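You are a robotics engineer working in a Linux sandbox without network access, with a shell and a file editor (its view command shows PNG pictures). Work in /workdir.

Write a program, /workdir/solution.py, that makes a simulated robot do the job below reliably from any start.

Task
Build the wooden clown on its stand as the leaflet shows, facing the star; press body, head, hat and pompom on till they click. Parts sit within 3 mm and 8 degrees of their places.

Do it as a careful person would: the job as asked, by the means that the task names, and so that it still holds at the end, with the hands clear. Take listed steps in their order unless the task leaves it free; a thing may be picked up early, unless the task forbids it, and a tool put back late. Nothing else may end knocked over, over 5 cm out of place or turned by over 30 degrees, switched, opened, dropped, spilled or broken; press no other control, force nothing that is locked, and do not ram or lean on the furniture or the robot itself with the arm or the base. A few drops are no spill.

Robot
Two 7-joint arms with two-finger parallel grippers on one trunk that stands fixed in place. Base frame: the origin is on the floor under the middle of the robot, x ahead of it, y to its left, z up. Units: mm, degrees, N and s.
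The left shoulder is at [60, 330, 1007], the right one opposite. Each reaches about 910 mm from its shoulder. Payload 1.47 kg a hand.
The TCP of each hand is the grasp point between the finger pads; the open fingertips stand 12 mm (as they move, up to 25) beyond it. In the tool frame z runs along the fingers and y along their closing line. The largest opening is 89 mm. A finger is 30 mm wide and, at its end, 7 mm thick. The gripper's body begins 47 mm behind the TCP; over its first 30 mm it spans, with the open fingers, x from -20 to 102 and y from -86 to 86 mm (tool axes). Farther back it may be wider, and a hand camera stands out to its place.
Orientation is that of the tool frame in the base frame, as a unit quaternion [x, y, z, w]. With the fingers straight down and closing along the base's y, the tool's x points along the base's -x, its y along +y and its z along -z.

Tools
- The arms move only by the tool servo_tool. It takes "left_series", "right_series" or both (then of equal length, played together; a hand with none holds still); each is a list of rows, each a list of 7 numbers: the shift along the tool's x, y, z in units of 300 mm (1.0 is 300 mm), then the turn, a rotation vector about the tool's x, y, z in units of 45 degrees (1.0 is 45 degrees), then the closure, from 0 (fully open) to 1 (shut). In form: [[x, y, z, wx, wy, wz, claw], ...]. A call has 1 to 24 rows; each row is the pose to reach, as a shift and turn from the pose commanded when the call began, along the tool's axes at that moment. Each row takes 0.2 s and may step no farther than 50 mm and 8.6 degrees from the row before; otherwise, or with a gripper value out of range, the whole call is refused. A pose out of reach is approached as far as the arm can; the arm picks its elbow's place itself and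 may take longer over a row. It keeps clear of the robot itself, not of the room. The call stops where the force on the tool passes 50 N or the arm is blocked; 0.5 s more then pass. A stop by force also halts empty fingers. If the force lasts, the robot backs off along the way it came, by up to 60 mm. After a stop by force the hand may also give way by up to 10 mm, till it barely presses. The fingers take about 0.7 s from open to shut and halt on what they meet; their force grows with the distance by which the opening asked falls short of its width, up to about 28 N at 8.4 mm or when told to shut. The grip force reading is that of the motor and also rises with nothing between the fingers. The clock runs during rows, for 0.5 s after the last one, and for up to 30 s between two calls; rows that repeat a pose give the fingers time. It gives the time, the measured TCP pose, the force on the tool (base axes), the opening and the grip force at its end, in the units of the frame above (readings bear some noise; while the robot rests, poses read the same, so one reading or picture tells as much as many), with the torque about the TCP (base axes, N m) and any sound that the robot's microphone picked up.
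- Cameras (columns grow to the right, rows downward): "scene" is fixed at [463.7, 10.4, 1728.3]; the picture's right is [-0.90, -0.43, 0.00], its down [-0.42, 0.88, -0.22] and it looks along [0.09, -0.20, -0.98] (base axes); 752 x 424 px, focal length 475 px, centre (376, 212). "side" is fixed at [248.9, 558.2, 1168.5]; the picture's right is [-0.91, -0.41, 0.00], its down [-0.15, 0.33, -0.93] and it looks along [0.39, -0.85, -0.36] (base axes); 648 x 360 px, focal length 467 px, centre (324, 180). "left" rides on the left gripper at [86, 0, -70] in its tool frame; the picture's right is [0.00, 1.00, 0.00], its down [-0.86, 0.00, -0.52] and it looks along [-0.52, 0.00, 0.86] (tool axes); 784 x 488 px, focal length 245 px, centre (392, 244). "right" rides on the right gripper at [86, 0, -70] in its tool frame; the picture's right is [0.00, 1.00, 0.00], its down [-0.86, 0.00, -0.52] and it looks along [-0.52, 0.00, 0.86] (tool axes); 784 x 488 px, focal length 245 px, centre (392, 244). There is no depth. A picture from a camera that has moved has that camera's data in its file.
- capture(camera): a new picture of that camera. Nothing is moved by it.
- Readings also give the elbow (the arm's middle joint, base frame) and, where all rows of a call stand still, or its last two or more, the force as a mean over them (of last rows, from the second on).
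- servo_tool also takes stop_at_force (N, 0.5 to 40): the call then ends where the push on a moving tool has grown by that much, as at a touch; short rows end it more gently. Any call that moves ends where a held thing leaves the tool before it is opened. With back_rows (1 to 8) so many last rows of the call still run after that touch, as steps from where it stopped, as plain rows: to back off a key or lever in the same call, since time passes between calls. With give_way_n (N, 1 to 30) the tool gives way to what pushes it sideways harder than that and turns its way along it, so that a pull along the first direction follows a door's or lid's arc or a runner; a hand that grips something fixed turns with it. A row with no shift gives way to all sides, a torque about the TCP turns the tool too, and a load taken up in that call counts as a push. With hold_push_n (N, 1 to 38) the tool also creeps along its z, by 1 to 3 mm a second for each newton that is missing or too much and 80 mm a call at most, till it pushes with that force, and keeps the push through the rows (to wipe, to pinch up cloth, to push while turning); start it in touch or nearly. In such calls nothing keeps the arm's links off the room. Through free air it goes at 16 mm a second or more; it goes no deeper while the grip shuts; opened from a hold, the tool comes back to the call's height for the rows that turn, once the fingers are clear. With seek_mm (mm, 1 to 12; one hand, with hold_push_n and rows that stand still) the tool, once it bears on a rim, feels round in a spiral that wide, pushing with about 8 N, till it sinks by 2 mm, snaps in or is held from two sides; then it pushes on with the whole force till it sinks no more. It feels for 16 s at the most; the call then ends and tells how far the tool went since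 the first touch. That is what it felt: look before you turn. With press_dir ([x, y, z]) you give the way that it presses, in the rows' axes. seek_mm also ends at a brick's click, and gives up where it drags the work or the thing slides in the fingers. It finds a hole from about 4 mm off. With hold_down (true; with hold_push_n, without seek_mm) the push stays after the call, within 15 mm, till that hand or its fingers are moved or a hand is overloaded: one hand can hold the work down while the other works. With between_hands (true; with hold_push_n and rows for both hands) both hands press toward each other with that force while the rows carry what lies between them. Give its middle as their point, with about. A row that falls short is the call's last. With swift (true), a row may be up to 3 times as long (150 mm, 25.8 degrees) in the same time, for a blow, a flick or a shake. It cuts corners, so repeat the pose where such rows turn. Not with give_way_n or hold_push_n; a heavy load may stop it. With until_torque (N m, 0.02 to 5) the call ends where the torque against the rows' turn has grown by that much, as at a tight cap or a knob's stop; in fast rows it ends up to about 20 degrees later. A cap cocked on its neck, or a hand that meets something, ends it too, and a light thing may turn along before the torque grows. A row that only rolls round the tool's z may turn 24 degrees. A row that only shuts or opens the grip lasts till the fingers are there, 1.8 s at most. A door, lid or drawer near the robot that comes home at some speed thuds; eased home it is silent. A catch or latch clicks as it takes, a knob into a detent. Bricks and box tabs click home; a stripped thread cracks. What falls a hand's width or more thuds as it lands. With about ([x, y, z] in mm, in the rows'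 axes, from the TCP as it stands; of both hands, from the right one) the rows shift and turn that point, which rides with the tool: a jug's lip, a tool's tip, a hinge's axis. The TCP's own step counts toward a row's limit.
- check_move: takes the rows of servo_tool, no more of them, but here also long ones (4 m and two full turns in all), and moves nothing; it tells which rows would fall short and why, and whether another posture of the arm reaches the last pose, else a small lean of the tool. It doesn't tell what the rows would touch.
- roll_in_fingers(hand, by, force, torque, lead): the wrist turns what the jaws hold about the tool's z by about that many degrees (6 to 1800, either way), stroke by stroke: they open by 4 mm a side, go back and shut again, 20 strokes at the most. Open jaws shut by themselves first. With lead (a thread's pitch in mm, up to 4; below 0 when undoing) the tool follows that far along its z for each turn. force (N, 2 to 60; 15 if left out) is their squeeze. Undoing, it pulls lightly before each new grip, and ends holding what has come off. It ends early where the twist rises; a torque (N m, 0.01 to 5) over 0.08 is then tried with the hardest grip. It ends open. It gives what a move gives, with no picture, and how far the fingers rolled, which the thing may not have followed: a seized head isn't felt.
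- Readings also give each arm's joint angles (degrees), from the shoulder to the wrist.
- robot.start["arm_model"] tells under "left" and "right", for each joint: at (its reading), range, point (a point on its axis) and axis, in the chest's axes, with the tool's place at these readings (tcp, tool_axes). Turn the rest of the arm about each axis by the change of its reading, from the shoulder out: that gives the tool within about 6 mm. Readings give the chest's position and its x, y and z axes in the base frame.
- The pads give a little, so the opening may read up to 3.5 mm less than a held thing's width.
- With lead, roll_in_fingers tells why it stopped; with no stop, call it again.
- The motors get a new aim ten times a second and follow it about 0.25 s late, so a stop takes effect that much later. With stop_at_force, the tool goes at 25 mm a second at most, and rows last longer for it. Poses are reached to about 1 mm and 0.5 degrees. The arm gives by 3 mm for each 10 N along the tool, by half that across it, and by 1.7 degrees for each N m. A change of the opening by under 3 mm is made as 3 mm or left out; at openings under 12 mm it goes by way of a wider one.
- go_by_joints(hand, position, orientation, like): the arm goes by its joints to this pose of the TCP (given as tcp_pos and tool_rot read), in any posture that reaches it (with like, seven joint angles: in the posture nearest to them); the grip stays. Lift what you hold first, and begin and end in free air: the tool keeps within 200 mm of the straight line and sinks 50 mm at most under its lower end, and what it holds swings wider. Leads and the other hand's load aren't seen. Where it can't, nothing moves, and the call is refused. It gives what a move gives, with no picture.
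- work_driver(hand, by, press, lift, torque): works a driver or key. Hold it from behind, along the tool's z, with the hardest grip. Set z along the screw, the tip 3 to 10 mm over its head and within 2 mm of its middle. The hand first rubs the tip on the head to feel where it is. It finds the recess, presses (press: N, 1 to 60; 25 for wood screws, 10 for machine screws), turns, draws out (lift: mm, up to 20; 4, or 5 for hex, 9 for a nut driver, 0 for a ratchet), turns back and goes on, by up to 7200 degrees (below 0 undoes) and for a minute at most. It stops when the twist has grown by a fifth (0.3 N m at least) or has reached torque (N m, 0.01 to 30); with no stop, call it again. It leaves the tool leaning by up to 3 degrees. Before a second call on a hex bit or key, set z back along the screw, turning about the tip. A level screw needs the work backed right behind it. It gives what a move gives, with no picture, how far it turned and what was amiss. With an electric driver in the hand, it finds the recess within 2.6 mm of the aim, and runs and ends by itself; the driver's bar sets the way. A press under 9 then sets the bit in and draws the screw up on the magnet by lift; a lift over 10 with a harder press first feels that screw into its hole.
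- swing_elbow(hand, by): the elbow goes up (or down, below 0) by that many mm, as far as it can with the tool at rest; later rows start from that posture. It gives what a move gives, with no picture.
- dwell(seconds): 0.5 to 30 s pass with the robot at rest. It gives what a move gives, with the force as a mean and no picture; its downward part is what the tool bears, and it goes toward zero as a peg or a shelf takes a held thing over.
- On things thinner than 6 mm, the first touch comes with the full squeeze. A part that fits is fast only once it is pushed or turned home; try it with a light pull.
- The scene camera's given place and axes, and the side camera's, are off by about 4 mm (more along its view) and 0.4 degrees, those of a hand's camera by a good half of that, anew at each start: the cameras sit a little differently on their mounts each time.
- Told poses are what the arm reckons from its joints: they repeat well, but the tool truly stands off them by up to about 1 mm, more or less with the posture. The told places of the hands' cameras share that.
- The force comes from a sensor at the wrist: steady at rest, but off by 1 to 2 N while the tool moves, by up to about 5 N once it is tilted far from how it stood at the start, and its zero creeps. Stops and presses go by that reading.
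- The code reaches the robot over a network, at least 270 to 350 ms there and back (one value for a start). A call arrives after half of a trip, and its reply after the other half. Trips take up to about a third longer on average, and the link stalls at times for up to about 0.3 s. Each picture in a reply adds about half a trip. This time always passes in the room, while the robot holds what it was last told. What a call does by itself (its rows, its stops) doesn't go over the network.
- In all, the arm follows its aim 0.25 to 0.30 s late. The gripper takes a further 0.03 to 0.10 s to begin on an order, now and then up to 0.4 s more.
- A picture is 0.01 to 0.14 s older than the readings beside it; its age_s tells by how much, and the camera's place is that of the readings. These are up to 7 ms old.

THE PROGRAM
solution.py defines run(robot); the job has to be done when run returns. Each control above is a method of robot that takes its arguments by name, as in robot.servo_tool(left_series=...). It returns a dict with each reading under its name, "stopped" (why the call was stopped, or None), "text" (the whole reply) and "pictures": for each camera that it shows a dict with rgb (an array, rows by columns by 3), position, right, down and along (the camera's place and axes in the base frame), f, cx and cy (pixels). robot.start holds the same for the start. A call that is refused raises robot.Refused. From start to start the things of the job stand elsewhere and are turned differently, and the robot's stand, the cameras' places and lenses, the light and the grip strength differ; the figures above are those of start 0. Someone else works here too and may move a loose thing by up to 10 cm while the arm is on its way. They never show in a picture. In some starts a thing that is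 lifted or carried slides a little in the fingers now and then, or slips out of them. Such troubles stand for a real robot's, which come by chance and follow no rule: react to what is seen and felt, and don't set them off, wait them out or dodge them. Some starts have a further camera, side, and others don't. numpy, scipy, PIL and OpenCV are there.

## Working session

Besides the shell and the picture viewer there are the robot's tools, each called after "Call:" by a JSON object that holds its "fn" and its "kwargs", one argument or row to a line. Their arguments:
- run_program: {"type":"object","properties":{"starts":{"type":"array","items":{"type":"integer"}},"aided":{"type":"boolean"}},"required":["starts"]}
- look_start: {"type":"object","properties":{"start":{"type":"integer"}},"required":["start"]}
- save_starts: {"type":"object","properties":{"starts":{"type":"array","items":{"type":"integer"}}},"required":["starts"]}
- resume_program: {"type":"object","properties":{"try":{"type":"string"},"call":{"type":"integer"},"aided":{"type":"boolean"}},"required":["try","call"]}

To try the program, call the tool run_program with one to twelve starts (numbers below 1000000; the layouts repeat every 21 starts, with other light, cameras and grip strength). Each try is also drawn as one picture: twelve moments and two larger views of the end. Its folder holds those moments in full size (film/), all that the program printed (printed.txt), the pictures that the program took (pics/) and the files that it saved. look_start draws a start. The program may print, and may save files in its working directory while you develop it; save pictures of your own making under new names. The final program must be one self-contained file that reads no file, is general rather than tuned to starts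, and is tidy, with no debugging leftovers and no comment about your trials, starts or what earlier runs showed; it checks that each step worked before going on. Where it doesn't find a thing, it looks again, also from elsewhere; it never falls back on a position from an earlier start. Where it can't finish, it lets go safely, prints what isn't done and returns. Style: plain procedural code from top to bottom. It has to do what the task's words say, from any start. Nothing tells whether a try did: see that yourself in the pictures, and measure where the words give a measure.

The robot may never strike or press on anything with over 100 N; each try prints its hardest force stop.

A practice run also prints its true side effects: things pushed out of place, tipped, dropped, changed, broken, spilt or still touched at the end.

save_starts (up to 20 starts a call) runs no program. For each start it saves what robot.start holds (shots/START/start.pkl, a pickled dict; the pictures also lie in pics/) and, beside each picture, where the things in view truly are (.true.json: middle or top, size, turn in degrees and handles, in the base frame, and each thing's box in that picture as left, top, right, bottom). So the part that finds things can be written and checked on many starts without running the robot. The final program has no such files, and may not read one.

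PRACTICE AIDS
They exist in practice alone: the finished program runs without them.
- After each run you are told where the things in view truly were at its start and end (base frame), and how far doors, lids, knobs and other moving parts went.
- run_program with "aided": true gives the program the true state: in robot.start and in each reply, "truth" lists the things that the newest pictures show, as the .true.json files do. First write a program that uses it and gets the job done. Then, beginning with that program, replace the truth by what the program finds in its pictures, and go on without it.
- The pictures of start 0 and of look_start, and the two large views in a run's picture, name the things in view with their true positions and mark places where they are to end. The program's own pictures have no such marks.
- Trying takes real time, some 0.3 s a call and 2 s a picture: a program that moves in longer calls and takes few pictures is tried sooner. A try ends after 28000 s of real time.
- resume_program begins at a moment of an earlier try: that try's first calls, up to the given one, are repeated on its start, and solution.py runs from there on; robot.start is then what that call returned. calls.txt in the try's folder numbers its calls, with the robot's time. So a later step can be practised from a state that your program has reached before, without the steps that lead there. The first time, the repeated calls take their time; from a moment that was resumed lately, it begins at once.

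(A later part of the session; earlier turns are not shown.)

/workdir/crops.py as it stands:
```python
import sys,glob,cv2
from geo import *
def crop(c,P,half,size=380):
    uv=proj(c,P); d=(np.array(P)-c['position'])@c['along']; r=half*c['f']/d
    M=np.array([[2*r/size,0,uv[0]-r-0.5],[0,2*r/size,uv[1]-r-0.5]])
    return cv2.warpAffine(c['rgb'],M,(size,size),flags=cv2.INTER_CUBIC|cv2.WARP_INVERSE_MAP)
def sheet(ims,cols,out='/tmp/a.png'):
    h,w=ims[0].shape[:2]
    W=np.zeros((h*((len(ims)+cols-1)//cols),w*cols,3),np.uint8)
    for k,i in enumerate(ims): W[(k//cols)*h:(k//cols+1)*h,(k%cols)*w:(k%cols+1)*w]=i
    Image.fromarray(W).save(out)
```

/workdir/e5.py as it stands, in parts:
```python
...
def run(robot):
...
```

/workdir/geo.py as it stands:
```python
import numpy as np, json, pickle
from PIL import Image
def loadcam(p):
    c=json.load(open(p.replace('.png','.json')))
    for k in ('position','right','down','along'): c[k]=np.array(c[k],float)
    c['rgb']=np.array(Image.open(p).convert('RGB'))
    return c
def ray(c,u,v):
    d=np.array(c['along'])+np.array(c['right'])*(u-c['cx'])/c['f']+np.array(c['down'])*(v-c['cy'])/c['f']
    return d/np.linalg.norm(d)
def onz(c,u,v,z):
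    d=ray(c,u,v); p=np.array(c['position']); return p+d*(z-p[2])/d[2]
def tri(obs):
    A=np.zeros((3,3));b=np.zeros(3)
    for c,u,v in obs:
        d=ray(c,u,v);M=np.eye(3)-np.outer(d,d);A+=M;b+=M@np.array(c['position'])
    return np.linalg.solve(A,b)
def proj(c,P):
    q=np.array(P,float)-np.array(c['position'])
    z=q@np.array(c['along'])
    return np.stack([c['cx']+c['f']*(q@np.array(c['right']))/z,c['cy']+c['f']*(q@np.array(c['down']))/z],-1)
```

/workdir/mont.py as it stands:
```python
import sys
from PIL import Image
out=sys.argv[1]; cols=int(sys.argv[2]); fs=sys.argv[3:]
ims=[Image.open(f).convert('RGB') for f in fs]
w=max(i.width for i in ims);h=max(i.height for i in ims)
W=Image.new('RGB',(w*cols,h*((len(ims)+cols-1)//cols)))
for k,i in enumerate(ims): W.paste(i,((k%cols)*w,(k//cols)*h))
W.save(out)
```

View /workdir/start0/pics/000_scene.png

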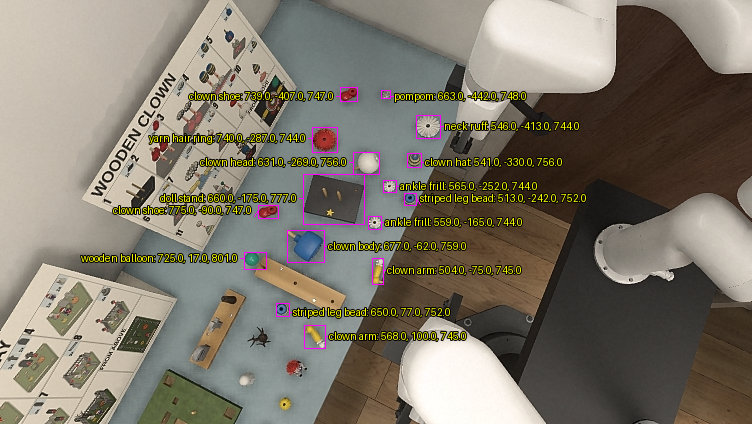

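```bash
cd /workdir; ls runs/*; cat ba_dev.py; cat e5.py
```

```text
runs/002_start0:
a0.json
a0.png
calls.txt
film
film.png
leaf0.json
leaf0.png
leaf1.json
leaf1.png
leaf2.json
leaf2.png
leaf3.json
leaf3.png
leaf4.json
leaf4.png
leaf5.json
leaf5.png
leaf6.json
leaf6.png
leaf7.json
leaf7.png
leaf8.json
leaf8.png
pics
printed.txt
solution.py

runs/003_start0:
arm4.json
arm4.png
arm8.json
arm8.png
bead3.json
bead3.png
bead7.json
bead7.png
body12.json
body12.png
calls.txt
film
film.png
frill2.json
frill2.png
frill6.json
frill6.png
hat14.json
hat14.png
head13.json
head13.png
leaf0.json
leaf0.png
leaf1.json
leaf1.png
leaf2.json
leaf2.png
leaf3.json
leaf3.png
leaf4.json
leaf4.png
leaf5.json
leaf5.png
leaf6.json
leaf6.png
pics
pompom15.json
pompom15.png
printed.txt
ring10.json
ring10.png
ruff9.json
ruff9.png
shoe1.json
shoe1.png
shoe5.json
shoe5.png
solution.py
stand0.json
stand0.png

runs/004_start12:
arm4_0.json
arm4_0.png
arm4_1.json
arm4_1.png
arm8_0.json
arm8_0.png
arm8_1.json
arm8_1.png
bead7_0.json
bead7_0.png
bead7_1.json
bead7_1.png
body12_0.json
body12_0.png
body12_1.json
body12_1.png
cal0.json
cal0.png
cal1.json
cal1.png
cal2.json
cal2.png
cal3.json
cal3.png
cal4.json
cal4.png
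cal5.json
cal5.png
cal6.json
cal6.png
calls.txt
film
film.png
frill2_0.json
frill2_0.png
frill2_1.json
frill2_1.png
frill6_0.json
frill6_0.png
frill6_1.json
frill6_1.png
grip0.json
grip0.png
grip0_0.5.json
grip0_0.5.png
grip0_0.75.json
grip0_0.75.png
grip0_1.0.json
grip0_1.0.png
grip1.json
grip1.png
grip1_0.5.json
grip1_0.5.png
grip1_0.75.json
grip1_0.75.png
grip1_1.0.json
grip1_1.0.png
grip2.json
grip2.png
grip3.json
grip3.png
hat14_0.json
hat14_0.png
hat14_1.json
hat14_1.png
head13_0.json
head13_0.png
head13_1.json
head13_1.png
own0_0.5.json
own0_0.5.png
own0_0.75.json
own0_0.75.png
own0_1.0.json
own0_1.0.png
own1_0.5.json
own1_0.5.png
own1_0.75.json
own1_0.75.png
own1_1.0.json
own1_1.0.png
pics
pompom15_0.json
pompom15_0.png
pompom15_1.json
pompom15_1.png
printed.txt
ring10_0.json
ring10_0.png
ring10_1.json
ring10_1.png
ruff9_0.json
ruff9_0.png
ruff9_1.json
ruff9_1.png
shoe1_0.json
shoe1_0.png
shoe1_1.json
shoe1_1.png
shoe5_0.json
shoe5_0.png
shoe5_1.json
shoe5_1.png
solution.py
stand0_0.json
stand0_0.png
stand0_1.json
stand0_1.png

runs/005_start12:
arm_held0.json
arm_held0.png
arm_held1.json
arm_held1.png
arm_held2.json
arm_held2.png
arm_pre.json
arm_pre.png
arm_side0.json
arm_side0.png
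arm_side1.json
arm_side1.png
arm_side2.json
arm_side2.png
arm_side3.json
arm_side3.png
arm_side4.json
arm_side4.png
bead_held0.json
bead_held0.png
bead_held1.json
bead_held1.png
bead_held2.json
bead_held2.png
bead_pre.json
bead_pre.png
bead_side0.json
bead_side0.png
bead_side1.json
bead_side1.png
bead_side2.json
bead_side2.png
bead_side3.json
bead_side3.png
bead_side4.json
bead_side4.png
body_held0.json
body_held0.png
body_held1.json
body_held1.png
body_held2.json
body_held2.png
body_pre.json
body_pre.png
body_side0.json
body_side0.png
body_side1.json
body_side1.png
body_side2.json
body_side2.png
body_side3.json
body_side3.png
body_side4.json
body_side4.png
calL10.json
calL10.png
calL11.json
calL11.png
calL12.json
calL12.png
calL13.json
calL13.png
calL7.json
calL7.png
calL8.json
calL8.png
calL9.json
calL9.png
calR0.json
calR0.png
calR1.json
calR1.png
calR2.json
calR2.png
calR3.json
calR3.png
calR4.json
calR4.png
calR5.json
calR5.png
calR6.json
calR6.png
calls.txt
film
film.png
frill_held0.json
frill_held0.png
frill_held1.json
frill_held1.png
frill_held2.json
frill_held2.png
frill_pre.json
frill_pre.png
frill_side0.json
frill_side0.png
frill_side1.json
frill_side1.png
frill_side2.json
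frill_side2.png
frill_side3.json
frill_side3.png
frill_side4.json
frill_side4.png
head_held0.json
head_held0.png
head_held1.json
head_held1.png
head_held2.json
head_held2.png
head_pre.json
head_pre.png
head_side0.json
head_side0.png
head_side1.json
head_side1.png
head_side2.json
head_side2.png
head_side3.json
head_side3.png
head_side4.json
head_side4.png
pics
pompom_held0.json
pompom_held0.png
pompom_held1.json
pompom_held1.png
pompom_held2.json
pompom_held2.png
pompom_pre.json
pompom_pre.png
pompom_side0.json
pompom_side0.png
pompom_side1.json
pompom_side1.png
pompom_side2.json
pompom_side2.png
pompom_side3.json
pompom_side3.png
pompom_side4.json
pompom_side4.png
printed.txt
ring_held0.json
ring_held0.png
ring_held1.json
ring_held1.png
ring_held2.json
ring_held2.png
ring_pre.json
ring_pre.png
ring_side0.json
ring_side0.png
ring_side1.json
ring_side1.png
ring_side2.json
ring_side2.png
ring_side3.json
ring_side3.png
ring_side4.json
ring_side4.png
ruff_held0.json
ruff_held0.png
ruff_held1.json
ruff_held1.png
ruff_held2.json
ruff_held2.png
ruff_pre.json
ruff_pre.png
ruff_side0.json
ruff_side0.png
ruff_side1.json
ruff_side1.png
ruff_side2.json
ruff_side2.png
ruff_side3.json
ruff_side3.png
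ruff_side4.json
ruff_side4.png
shoe_held0.json
shoe_held0.png
shoe_held1.json
shoe_held1.png
shoe_held2.json
shoe_held2.png
shoe_pre.json
shoe_pre.png
shoe_side0.json
shoe_side0.png
shoe_side1.json
shoe_side1.png
shoe_side2.json
shoe_side2.png
shoe_side3.json
shoe_side3.png
shoe_side4.json
shoe_side4.png
solution.py

runs/006_start12:
arm_held0.json
arm_held0.png
arm_held1.json
arm_held1.png
arm_held2.json
arm_held2.png
arm_pre.json
arm_pre.png
arm_side0.json
arm_side0.png
arm_side1.json
arm_side1.png
balloon_held0.json
balloon_held0.png
balloon_held1.json
balloon_held1.png
balloon_held2.json
balloon_held2.png
balloon_pre.json
balloon_pre.png
balloon_side0.json
balloon_side0.png
balloon_side1.json
balloon_side1.png
bead_held0.json
bead_held0.png
bead_held1.json
bead_held1.png
bead_held2.json
bead_held2.png
bead_pre.json
bead_pre.png
body_held0.json
body_held0.png
body_held1.json
body_held1.png
body_held2.json
body_held2.png
body_pre.json
body_pre.png
body_side0.json
body_side0.png
body_side1.json
body_side1.png
calL10.json
calL10.png
calL11.json
calL11.png
calL12.json
calL12.png
calL7.json
calL7.png
calL8.json
calL8.png
calL9.json
calL9.png
calR0.json
calR0.png
calR1.json
calR1.png
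calR2.json
calR2.png
calR3.json
calR3.png
calR4.json
calR4.png
calR5.json
calR5.png
calR6.json
calR6.png
calls.txt
film
film.png
hat_held0.json
hat_held0.png
hat_held1.json
hat_held1.png
hat_held2.json
hat_held2.png
hat_pre.json
hat_pre.png
pics
pompom_held0.json
pompom_held0.png
pompom_held1.json
pompom_held1.png
pompom_held2.json
pompom_held2.png
pompom_pre.json
pompom_pre.png
pompom_side0.json
pompom_side0.png
pompom_side1.json
pompom_side1.png
printed.txt
ruff_held0.json
ruff_held0.png
ruff_held1.json
ruff_held1.png
ruff_held2.json
ruff_held2.png
ruff_pre.json
ruff_pre.png
shoe_held0.json
shoe_held0.png
shoe_held1.json
shoe_held1.png
shoe_held2.json
shoe_held2.png
shoe_pre.json
shoe_pre.png
shoe_side0.json
shoe_side0.png
shoe_side1.json
shoe_side1.png
solution.py
stand0.json
stand0.png
stand1.json
stand1.png
stand2.json
stand2.png
stand3.json
stand3.png
stand4.json
stand4.png
import cv2,glob,sys,time
from geo import *
from scipy.spatial.transform import Rotation as Rot
from scipy.optimize import least_squares
np.set_printoptions(precision=2,suppress=True,linewidth=160)
def camT(c):
    T=np.eye(4); T[:3,:3]=Rot.from_matrix(np.array([c['right'],c['down'],c['along']]).T).as_matrix(); T[:3,3]=c['position']; return T
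def toolT(c,h):
    T=np.eye(4); T[:3,:3]=Rot.from_quat(c[h+'_tool_rot']).as_matrix(); T[:3,3]=c[h+'_tcp_pos']; return T
def d6(x):
    T=np.eye(4);T[:3,:3]=Rot.from_rotvec(x[3:]).as_matrix();T[:3,3]=x[:3];return T
def matches(cs):
    sift=cv2.SIFT_create(contrastThreshold=0.02); F=[]
    for c in cs:
        g=cv2.cvtColor(c['rgb'],cv2.COLOR_RGB2GRAY); m=np.full(g.shape,255,np.uint8); m[400:]=0; m[280:,150:310]=0; m[280:,475:640]=0
        k,d=sift.detectAndCompute(g,m); F.append((np.array([p.pt for p in k])+0.25,d))
    out=[]
    for i in range(len(cs)):
        for j in range(i):
            ms=cv2.BFMatcher().knnMatch(F[i][1],F[j][1],k=2)
            for a,b in ms:
                if a.distance<0.7*b.distance: out.append((i,j,*F[i][0][a.queryIdx],*F[j][0][a.trainIdx]))
    return np.array(out)
def resid(M,Ts,f,cx,cy):
    i=M[:,0].astype(int);j=M[:,1].astype(int)
    a=np.c_[(M[:,2]-cx)/f,(M[:,3]-cy)/f,np.ones(len(M))];b=np.c_[(M[:,4]-cx)/f,(M[:,5]-cy)/f,np.ones(len(M))]
    A=np.einsum('nij,nj->ni',Ts[i,:3,:3],a);B=np.einsum('nij,nj->ni',Ts[j,:3,:3],b);t=Ts[j,:3,3]-Ts[i,:3,3]
    la=np.einsum('nji,nj->ni',Ts[i,:3,:3],np.cross(B,t));lb=np.einsum('nji,nj->ni',Ts[j,:3,:3],np.cross(t,A))
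    return f*np.sum(np.cross(A,B)*t,1)/np.sqrt((la[:,:2]**2).sum(1)+(lb[:,:2]**2).sum(1)+1e-9)
if __name__=='__main__':
    fs=sorted(glob.glob('runs/004_start12/cal*.png'))+sorted(f for f in glob.glob('runs/004_start12/*_[01].png') if 'own' not in f and 'grip' not in f)
    cs=[loadcam(f) for f in fs]
    for c in cs[:4]: print(np.linalg.inv(toolT(c,'right'))@camT(c))
    M=matches(cs); T0=np.array([camT(c) for c in cs]); f=cs[0]['f']
    r=resid(M,T0,f,392,244); print(len(M),np.median(abs(r))); M=M[abs(r)<10]
    s=least_squares(lambda x:resid(M,T0@d6(x),f,392,244),np.zeros(6),loss='cauchy',f_scale=0.5,x_scale=[1,1,1,.004,.004,.004])
    print(s.x[:3],np.degrees(s.x[3:]),np.median(abs(s.fun)))
    s2=least_squares(lambda x:resid(M,T0@d6(x[:6]),f+x[6],392+x[7],244+x[8]),np.zeros(9),loss='cauchy',f_scale=0.5,x_scale=[1,1,1,.004,.004,.004,1,1,1])
    print(s2.x[:3],np.degrees(s2.x[3:6]),s2.x[6:],np.median(abs(s2.fun)))
    M=M[abs(s.fun)<3]
    n=len(cs)
    def fun(x):
        Ts=np.array([T0[i]@d6(x[:6])@d6(x[6+6*i:12+6*i]*[1,1,1,.004,.004,.004]) for i in range(n)])
        return np.r_[resid(M,Ts,f,392,244),x[6:]*0.4]
    s3=least_squares(fun,np.r_[s.x,np.zeros(6*n)],loss='soft_l1',f_scale=0.5,x_scale=[1,1,1,.004,.004,.004]+[1]*(6*n),max_nfev=12)
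    print(s3.x[:3],np.degrees(s3.x[3:6]),np.median(abs(s3.fun[:len(M)])))
    for i in range(n): print(fs[i],s3.x[6+6*i:9+6*i],np.degrees(s3.x[9+6*i:12+6*i]*.004),np.sum((M[:,0]==i)|(M[:,1]==i)))
def tipz(w): return 12+np.sqrt(55**2-(35.465-(88.9-w)/2)**2)-42.04
def find(robot,t0):
    r=robot.capture(camera='right')
    us=[u for u in r['truth'] if u['name']==t0['name'] and np.linalg.norm(np.array(u['centre'][:2])-t0['centre'][:2])<110]
    return min(us,key=lambda u:np.linalg.norm(np.array(u['centre'][:2])-t0['centre'][:2])) if us else t0
def run(robot):
    setup(robot); load_arms(robot.start)
    goto('left',[450,300,1050],aim(0,30)); goto('right',[520,-300,1000],aim(0,45))
    k=0
    for p,az,t,roll in (([650,-150,950],0,45,0),([650,-350,950],0,45,0),([650,-250,950],30,20,0),([650,-250,950],0,10,90),([650,-250,950],0,10,-90),([700,-250,950],0,10,160),([600,-100,900],20,75,0)):
        goto('right',p,aim(az,t,roll),verbose=False); snap('right',f'calR{k}');k+=1
    R=aim(15,45); p=np.array([700,-145,900.]); goto('right',p,R)
    for d in ([0,0,0],[.5,0,0],[0,.5,0],[0,0,-.5],[-1,0,0],[0,-1,0],[0,0,-5],[0,0,-5],[0,0,-10],[.3,0,0],[0,.3,0],[0,0,-20],[0,0,10]):
        p=p+d; print(d,end=' '); move('right',p,R,step=5); print('   hold',end=' '); move('right',p,R,hold=2)
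    for j,(p,az,t) in enumerate((([680,-150,850],15,45),([600,-150,830],5,85),([630,-215,830],40,80),([620,-80,870],-15,70),([640,-10,900],25,70))):
        goto('right',np.array(p)+[0,0,70],aim(az,t)); move('right',p,aim(az,t)); snap('right',f'stand{j}'); move('right',np.array(p)+[0,0,70],aim(az,t))
    goto('right',[520,-300,1000],aim(0,45))
    for p,az,t,roll in (([650,150,980],0,45,0),([650,-50,980],-30,45,0),([650,50,980],-30,20,0),([650,50,980],0,10,90),([650,50,980],0,10,-90),([600,0,940],-20,75,0)):
        goto('left',p,aim(az,t,roll),verbose=False); snap('left',f'calL{k}');k+=1
    P=np.array([620,-60,1020.])
    RL=aim(-70,75); pl=P-100*aim(-70,90)[:,2]-RL@np.array([85.6,0,-70.4]); back=pl+[-80,220,40]
    goto('left',back,RL)
    T=truth(robot)
    for i in (14,7,1,9,15,11,8,12):
        t=T[i]; nm=t['name'].split()[-1]
        for rep in range(3):
            c=np.array(t['centre'],float)
            az=np.degrees(np.arctan2(c[1]+330,c[0]-60)); tilt=45; w=t['size'][0]; zc=741.5
            if nm=='shoe': az=(t['yaw']+90+90)%180-90
            if nm=='body': az=(t['yaw']+90+90)%180-90; zc=748; c[:2]+=np.array([-np.sin(np.radians(t['yaw'])),np.cos(np.radians(t['yaw']))])*14; tilt=20
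            if nm=='arm': az=(t['yaw']+90)%180-90; w=16; tilt=30
            if nm=='pompom': az=0; tilt=30
            if nm=='balloon': zc=835; c[0]=730
            if nm in('body','head'): c[:2]-=9*np.array([np.cos(np.radians(az)),np.sin(np.radians(az))])
            R=aim(az,tilt); corner=np.array([-15,0,tipz(w)]); p=np.array([c[0],c[1],zc])-R@corner
            wo=min(88,w+16)
            S['grip']['right']=1-wo/88.9
            if not goto('right',p+[0,0,140],R): return
            move('right',p+[0,0,40],R,verbose=False)
            u=find(robot,t)
            if u['centre']==t['centre']: break
            t=u; move('right',p+[0,0,140],R,verbose=False)
        print('==',nm,t,az)
        snap('right',nm+'_pre')
        move('right',p,R,step=15,stop_at_force=6)
        move('right',p,R,grip=1.0,hold=3); snap('right',nm+'_held0')
        move('right',p+[0,0,150],R); snap('right',nm+'_held1')
        inh=R.T@(np.array(t['centre'])-p)
        for j,(a,tt,roll) in enumerate(((50,tilt,0),(50,100,0))):
            Q=aim(a,tt,roll)
            if not goto('right',P-Q@inh+([0,0,-15] if nm=='balloon' else 0),Q): break
            pl2=pl+([-20,55,0] if nm in('balloon','body') else 0)
            goto('left',pl2+[-20,60,0],RL,verbose=False); move('left',pl2,RL,verbose=False); snap('left',f'{nm}_side{j}'); move('left',pl2+[-20,60,0],RL,verbose=False); goto('left',back,RL,verbose=False)
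        goto('right',p+[0,0,150],R); move('right',p+[0,0,1],R,step=30,stop_at_force=5); snap('right',nm+'_held2')
        move('right',S['cmd']['right'][0],R,grip=1-wo/88.9,hold=3,verbose=False); move('right',p+[0,0,140],R,verbose=False)
```

```bash
cd /workdir; cat > /tmp/leaf.py <<'E'
import sys; sys.path.insert(0,'/workdir')
import cv2
from geo import *
fs=['runs/003_start0/leaf%d.png'%i for i in range(7)]
import subprocess
subprocess.run(['python3','mont.py','/tmp/a.png','2']+fs[:6])
E
python3 /tmp/leaf.py; python3 mont.py /tmp/b.png 2 runs/006_start12/stand[0-3].png
```

```text
(no output)
```

View /tmp/a.png

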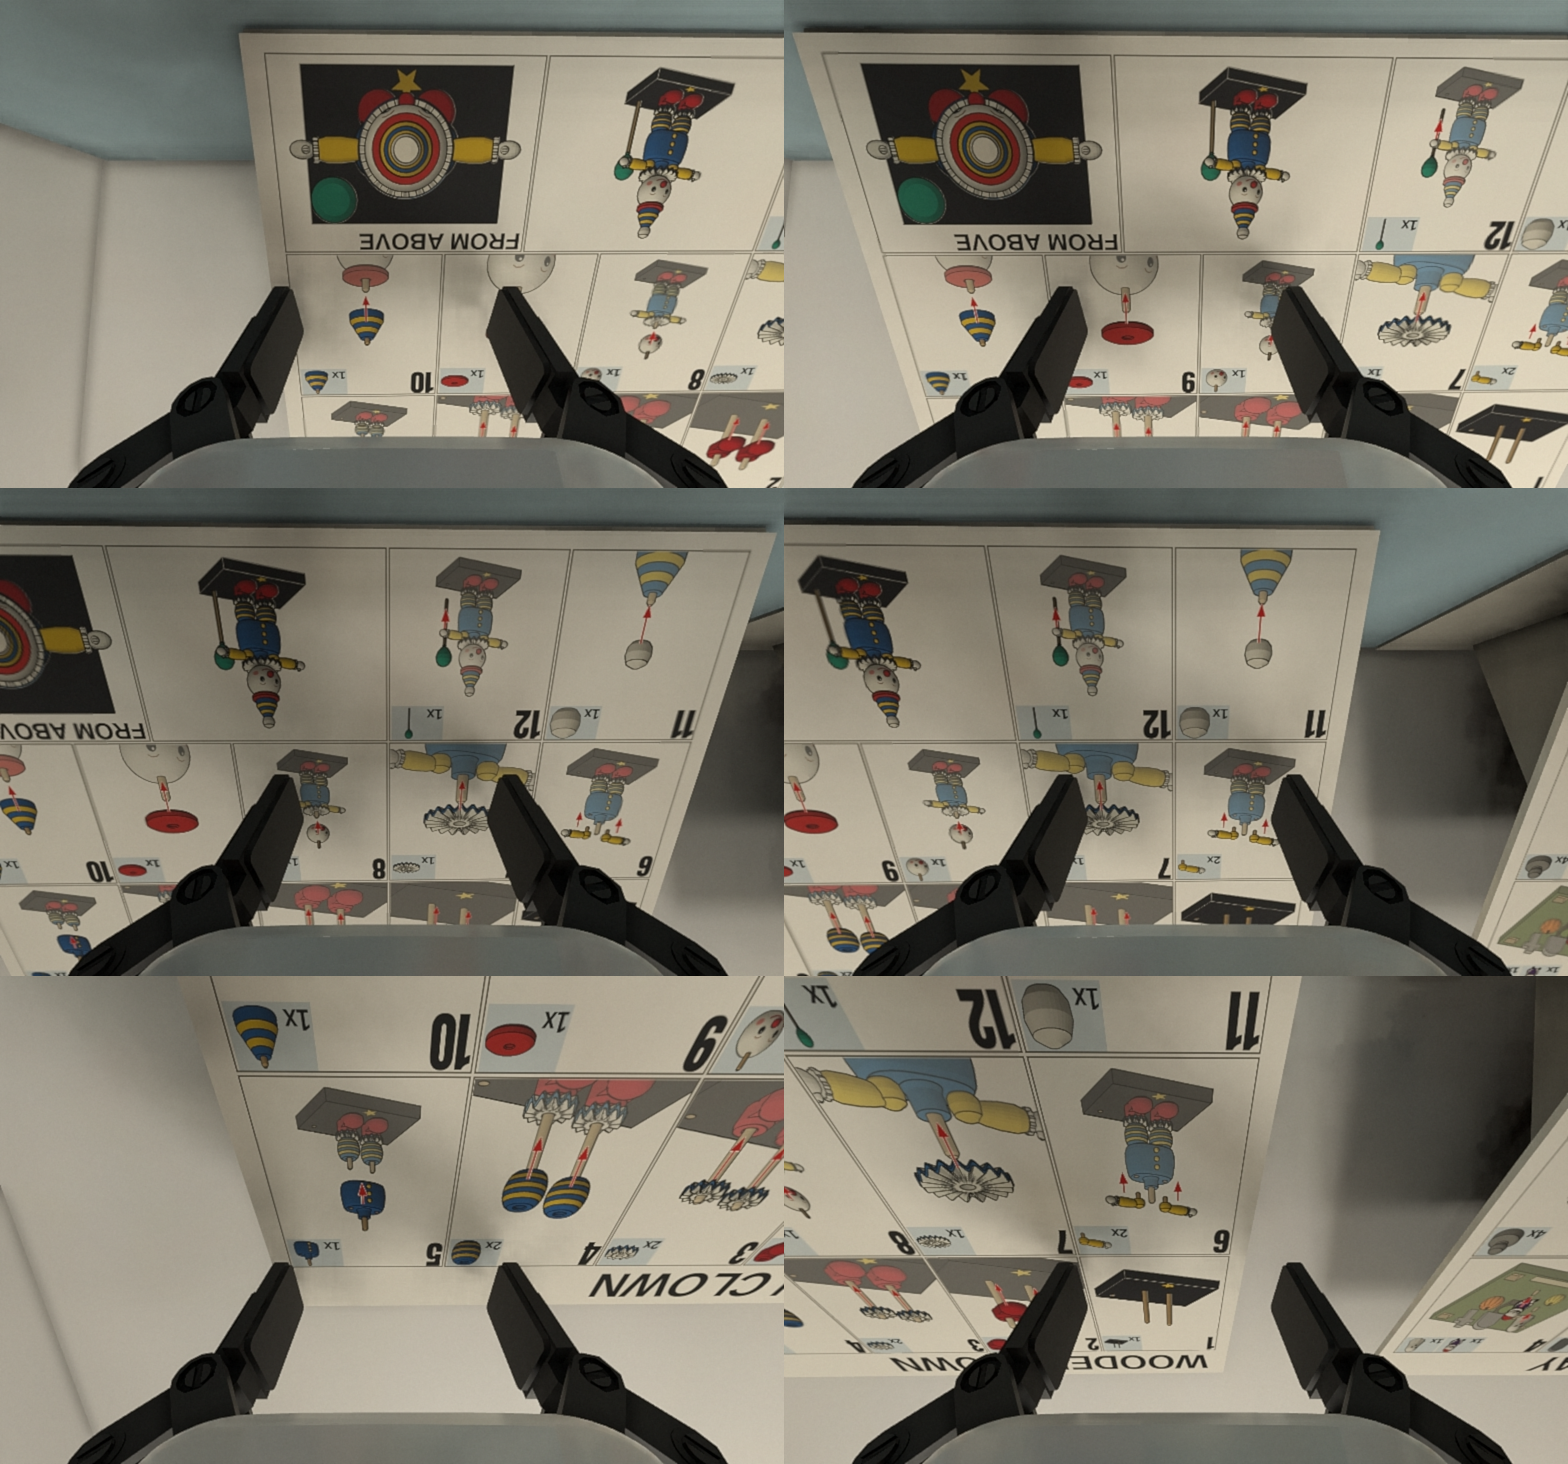

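View /tmp/b.png

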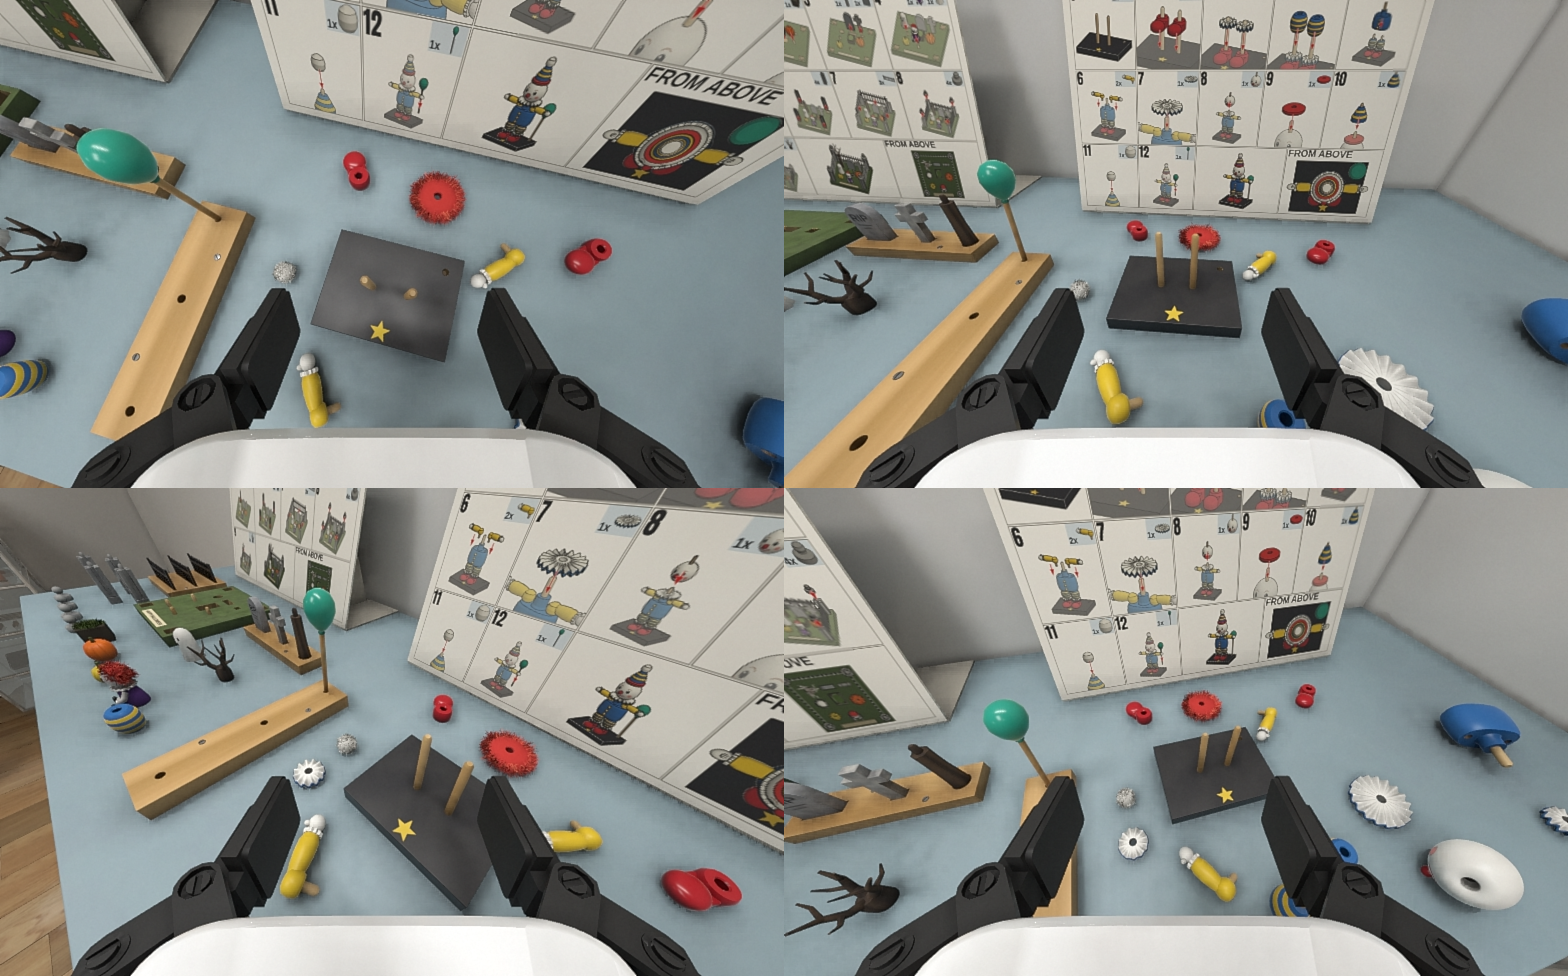

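```bash
cd /workdir; cat > /tmp/v1.py <<'E'
import sys; sys.path.insert(0,'/workdir')
from crops import *
ims=[]
for nm,key in (('body','clown body'),('head','clown head'),('arm','clown arm')):
    for j in range(5):
        c=loadcam(f'runs/005_start12/{nm}_side{j}.png')
        ts=[t for t in c['truth'] if t['name']==key]
        t=max(ts,key=lambda t:t['centre'][2])
        print(nm,j,t, c['position'])
        ims.append(crop(c,t['centre'],50 if nm!='arm' else 38,360))
sheet(ims,5)
E
python3 /tmp/v1.py
```

```text
body 0 {'name': 'clown body', 'centre': [580.0, -122.0, 1000.0], 'size': [57.0, 38.0, 76.0], 'yaw': -30.0, 'tilt': 115, 'foot_top_z': [967.0, 1033.0]} [552.4 -20.7 999.2]
body 1 {'name': 'clown body', 'centre': [580.0, -121.0, 1000.0], 'size': [57.0, 38.0, 76.0], 'yaw': 5.0, 'tilt': 115, 'foot_top_z': [967.0, 1033.0]} [552.4 -20.9 999.3]
body 2 {'name': 'clown body', 'centre': [580.0, -122.0, 997.0], 'size': [57.0, 38.0, 76.0], 'yaw': 5.0, 'tilt': 82, 'foot_top_z': [973.0, 1021.0]} [552.4 -20.6 999.2]
body 3 {'name': 'clown body', 'centre': [580.0, -118.0, 998.0], 'size': [57.0, 38.0, 76.0], 'yaw': 5.0, 'tilt': 167, 'foot_top_z': [957.0, 1039.0]} [552.4 -20.8 999.2]
body 4 {'name': 'clown body', 'centre': [580.0, -117.0, 1000.0], 'size': [57.0, 38.0, 76.0], 'yaw': 5.0, 'tilt': 163, 'foot_top_z': [958.0, 1041.0]} [552.4 -20.8 999.3]
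head 0 {'name': 'clown head', 'centre': [579.0, -120.0, 1000.0], 'size': [46.0, 52.0, 60.0], 'yaw': 63.0, 'tilt': 107, 'foot_top_z': [958.0, 1041.0]} [552.4 -20.8 999.3]
head 1 {'name': 'clown head', 'centre': [580.0, -121.0, 1000.0], 'size': [46.0, 52.0, 60.0], 'yaw': 98.0, 'tilt': 107, 'foot_top_z': [959.0, 1042.0]} [552.5 -20.9 999.2]
head 2 {'name': 'clown head', 'centre': [580.0, -121.0, 1000.0], 'size': [46.0, 52.0, 60.0], 'yaw': 97.0, 'tilt': 118, 'foot_top_z': [958.0, 1041.0]} [552.4 -20.9 999.3]
head 3 {'name': 'clown head', 'centre': [580.0, -120.0, 1000.0], 'size': [46.0, 52.0, 60.0], 'yaw': -98.0, 'tilt': 84, 'foot_top_z': [971.0, 1029.0]} [552.4 -20.9 999.2]
head 4 {'name': 'clown head', 'centre': [580.0, -121.0, 1000.0], 'size': [46.0, 52.0, 60.0], 'yaw': -88.0, 'tilt': 70, 'foot_top_z': [958.0, 1042.0]} [552.4 -20.9 999.2]
arm 0 {'name': 'clown arm', 'centre': [575.0, -119.0, 999.0], 'size': [52.0, 16.0, 25.0], 'yaw': -124.0, 'tilt': 70, 'foot_top_z': [979.0, 1019.0]} [ 550.9  -24.  1000.7]
arm 1 {'name': 'clown arm', 'centre': [575.0, -121.0, 999.0], 'size': [52.0, 16.0, 25.0], 'yaw': -89.0, 'tilt': 70, 'foot_top_z': [980.0, 1019.0]} [ 551.   -24.1 1000.7]
arm 2 {'name': 'clown arm', 'centre': [575.0, -121.0, 1000.0], 'size': [52.0, 16.0, 25.0], 'yaw': -89.0, 'tilt': 67, 'foot_top_z': [980.0, 1019.0]} [ 550.9  -24.1 1000.7]
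arm 3 {'name': 'clown arm', 'centre': [575.0, -122.0, 999.0], 'size': [52.0, 16.0, 25.0], 'yaw': -96.0, 'tilt': 85, 'foot_top_z': [971.0, 1027.0]} [ 550.9  -24.2 1000.7]
arm 4 {'name': 'clown arm', 'centre': [575.0, -121.0, 999.0], 'size': [52.0, 16.0, 25.0], 'yaw': 120.0, 'tilt': 97, 'foot_top_z': [971.0, 1028.0]} [ 550.9  -24.1 1000.7]
```

View /tmp/a.png

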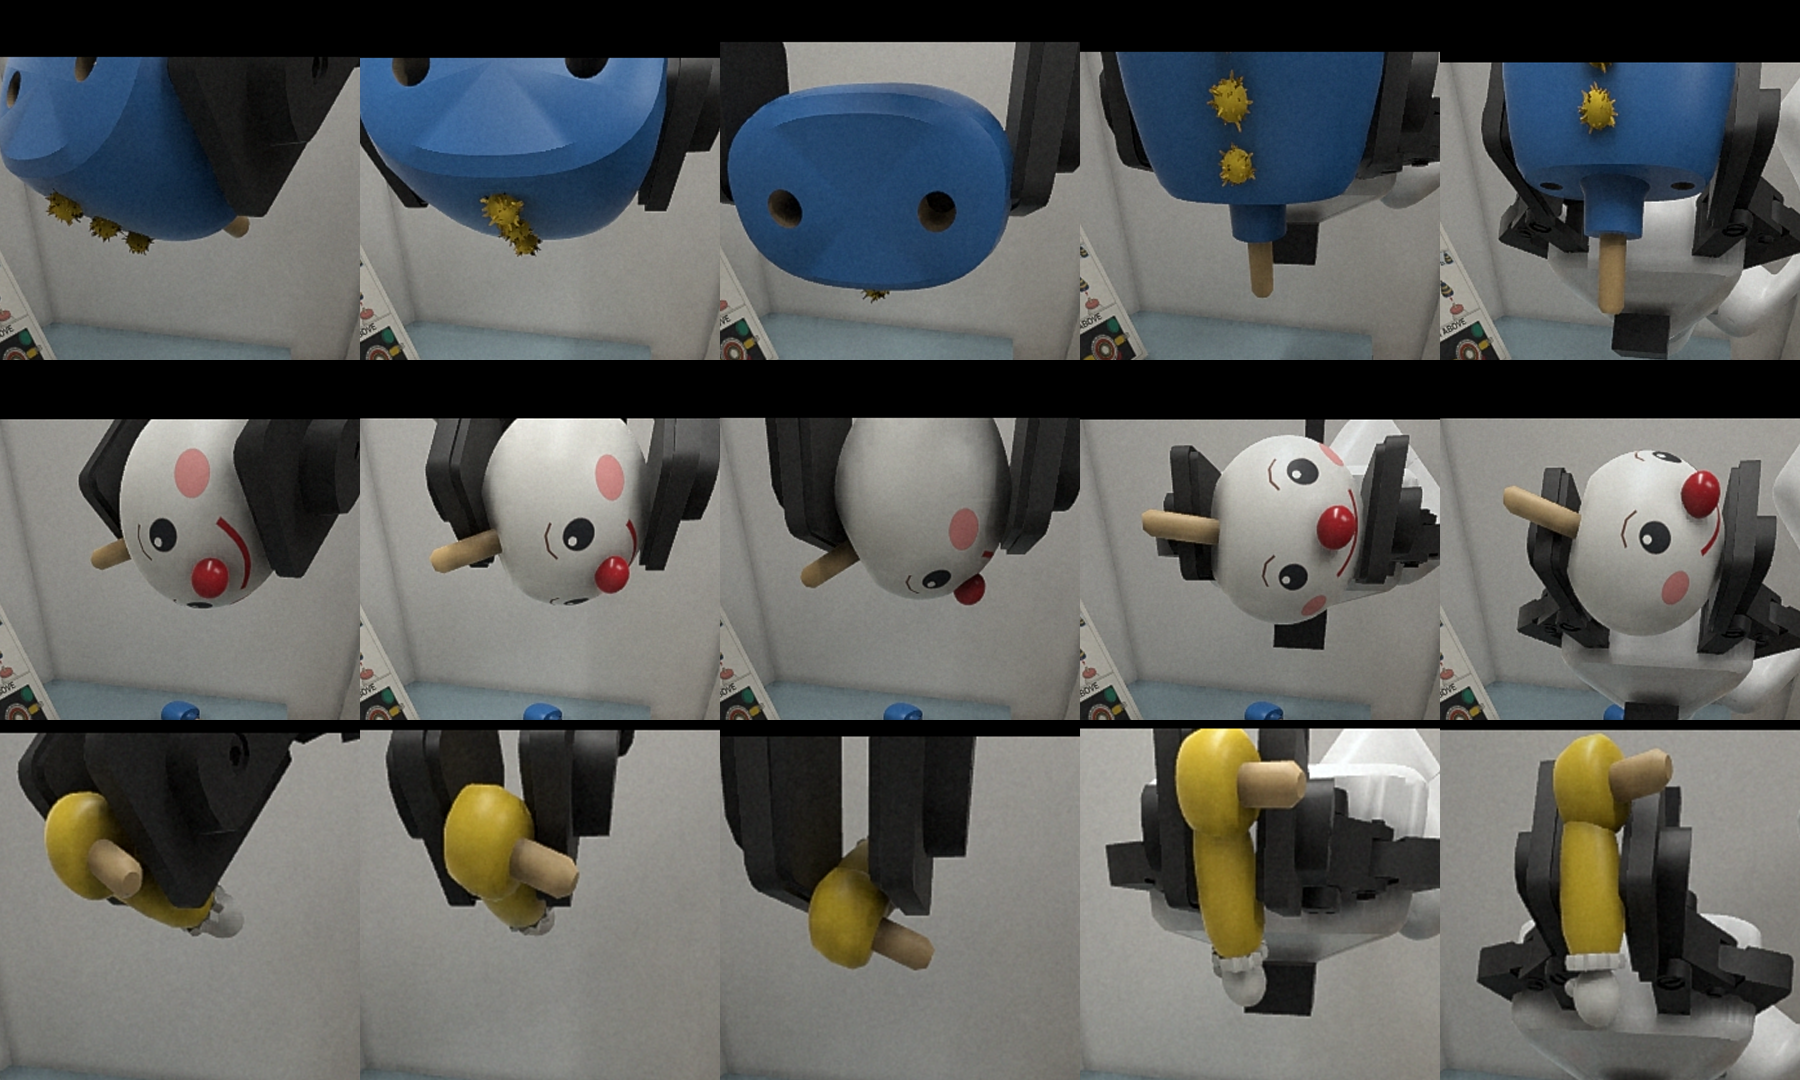

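```bash
cd /workdir; cat > /tmp/v2.py <<'E'
import sys,glob; sys.path.insert(0,'/workdir')
from crops import *
ims=[]
for nm,key,half in (('shoe1','clown shoe',30),('shoe5','clown shoe',30),('frill2','ankle frill',22),('bead7','striped leg bead',22),('hat14','clown hat',28),('pompom15','pompom',18),('ring10','yarn hair ring',32),('ruff9','neck ruff',35),('arm4','clown arm',35),('arm8','clown arm',35)):
    for j in range(2):
        c=loadcam(f'runs/004_start12/{nm}_{j}.png')
        ts=[t for t in c['truth'] if t['name']==key]
        t=min(ts,key=lambda t:np.linalg.norm(np.array(t['centre'])-c['position']))
        print(nm,j,t['centre'],t['yaw'],t['tilt'], c['position'])
        ims.append(crop(c,t['centre'],half,360))
sheet(ims,5)
E
python3 /tmp/v2.py
```

```text
shoe1 0 [776.0, -308.0, 747.0] -132.0 0 [ 771.  -308.2  909.9]
shoe1 1 [776.0, -308.0, 747.0] -132.0 0 [ 669.3 -310.8  919.8]
shoe5 0 [805.0, -83.0, 747.0] 122.0 0 [801.1 -83.9 910.2]
shoe5 1 [805.0, -83.0, 747.0] 122.0 0 [ 703.8 -116.3  919.4]
frill2 0 [650.0, -52.0, 744.0] -60.0 0 [645.5 -53.6 990. ]
frill2 1 [650.0, -52.0, 744.0] -60.0 0 [553.  -96.9 999. ]
bead7 0 [594.0, -215.0, 752.0] -74.0 0 [ 589.7 -215.5  909.9]
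bead7 1 [594.0, -215.0, 752.0] -74.0 0 [ 489.4 -237.   919.8]
hat14 0 [573.0, -162.0, 756.0] 29.0 0 [ 567.9 -163.6  910.3]
hat14 1 [573.0, -162.0, 756.0] 29.0 0 [ 471.  -194.9  919.8]
pompom15 0 [693.0, -51.0, 748.0] 95.0 0 [688.7 -52.  990.1]
pompom15 1 [693.0, -51.0, 748.0] 95.0 0 [594.7 -94.  999.4]
ring10 0 [798.0, -166.0, 744.0] -35.0 0 [ 793.4 -166.3  945.6]
ring10 1 [798.0, -166.0, 744.0] -35.0 0 [ 693.4 -189.3  954.6]
ruff9 0 [626.0, -293.0, 744.0] -80.0 0 [ 621.  -293.3  909.8]
ruff9 1 [626.0, -293.0, 744.0] -80.0 0 [ 518.1 -299.   919. ]
arm4 0 [613.0, -110.0, 745.0] 32.0 67 [ 608.8 -111.3  945.5]
arm4 1 [613.0, -110.0, 745.0] 32.0 67 [ 513.2 -149.8  954.4]
arm8 0 [747.0, -229.0, 745.0] 134.0 67 [ 741.9 -229.5  944.6]
arm8 1 [747.0, -229.0, 745.0] 134.0 67 [ 640.8 -244.9  954.6]
```

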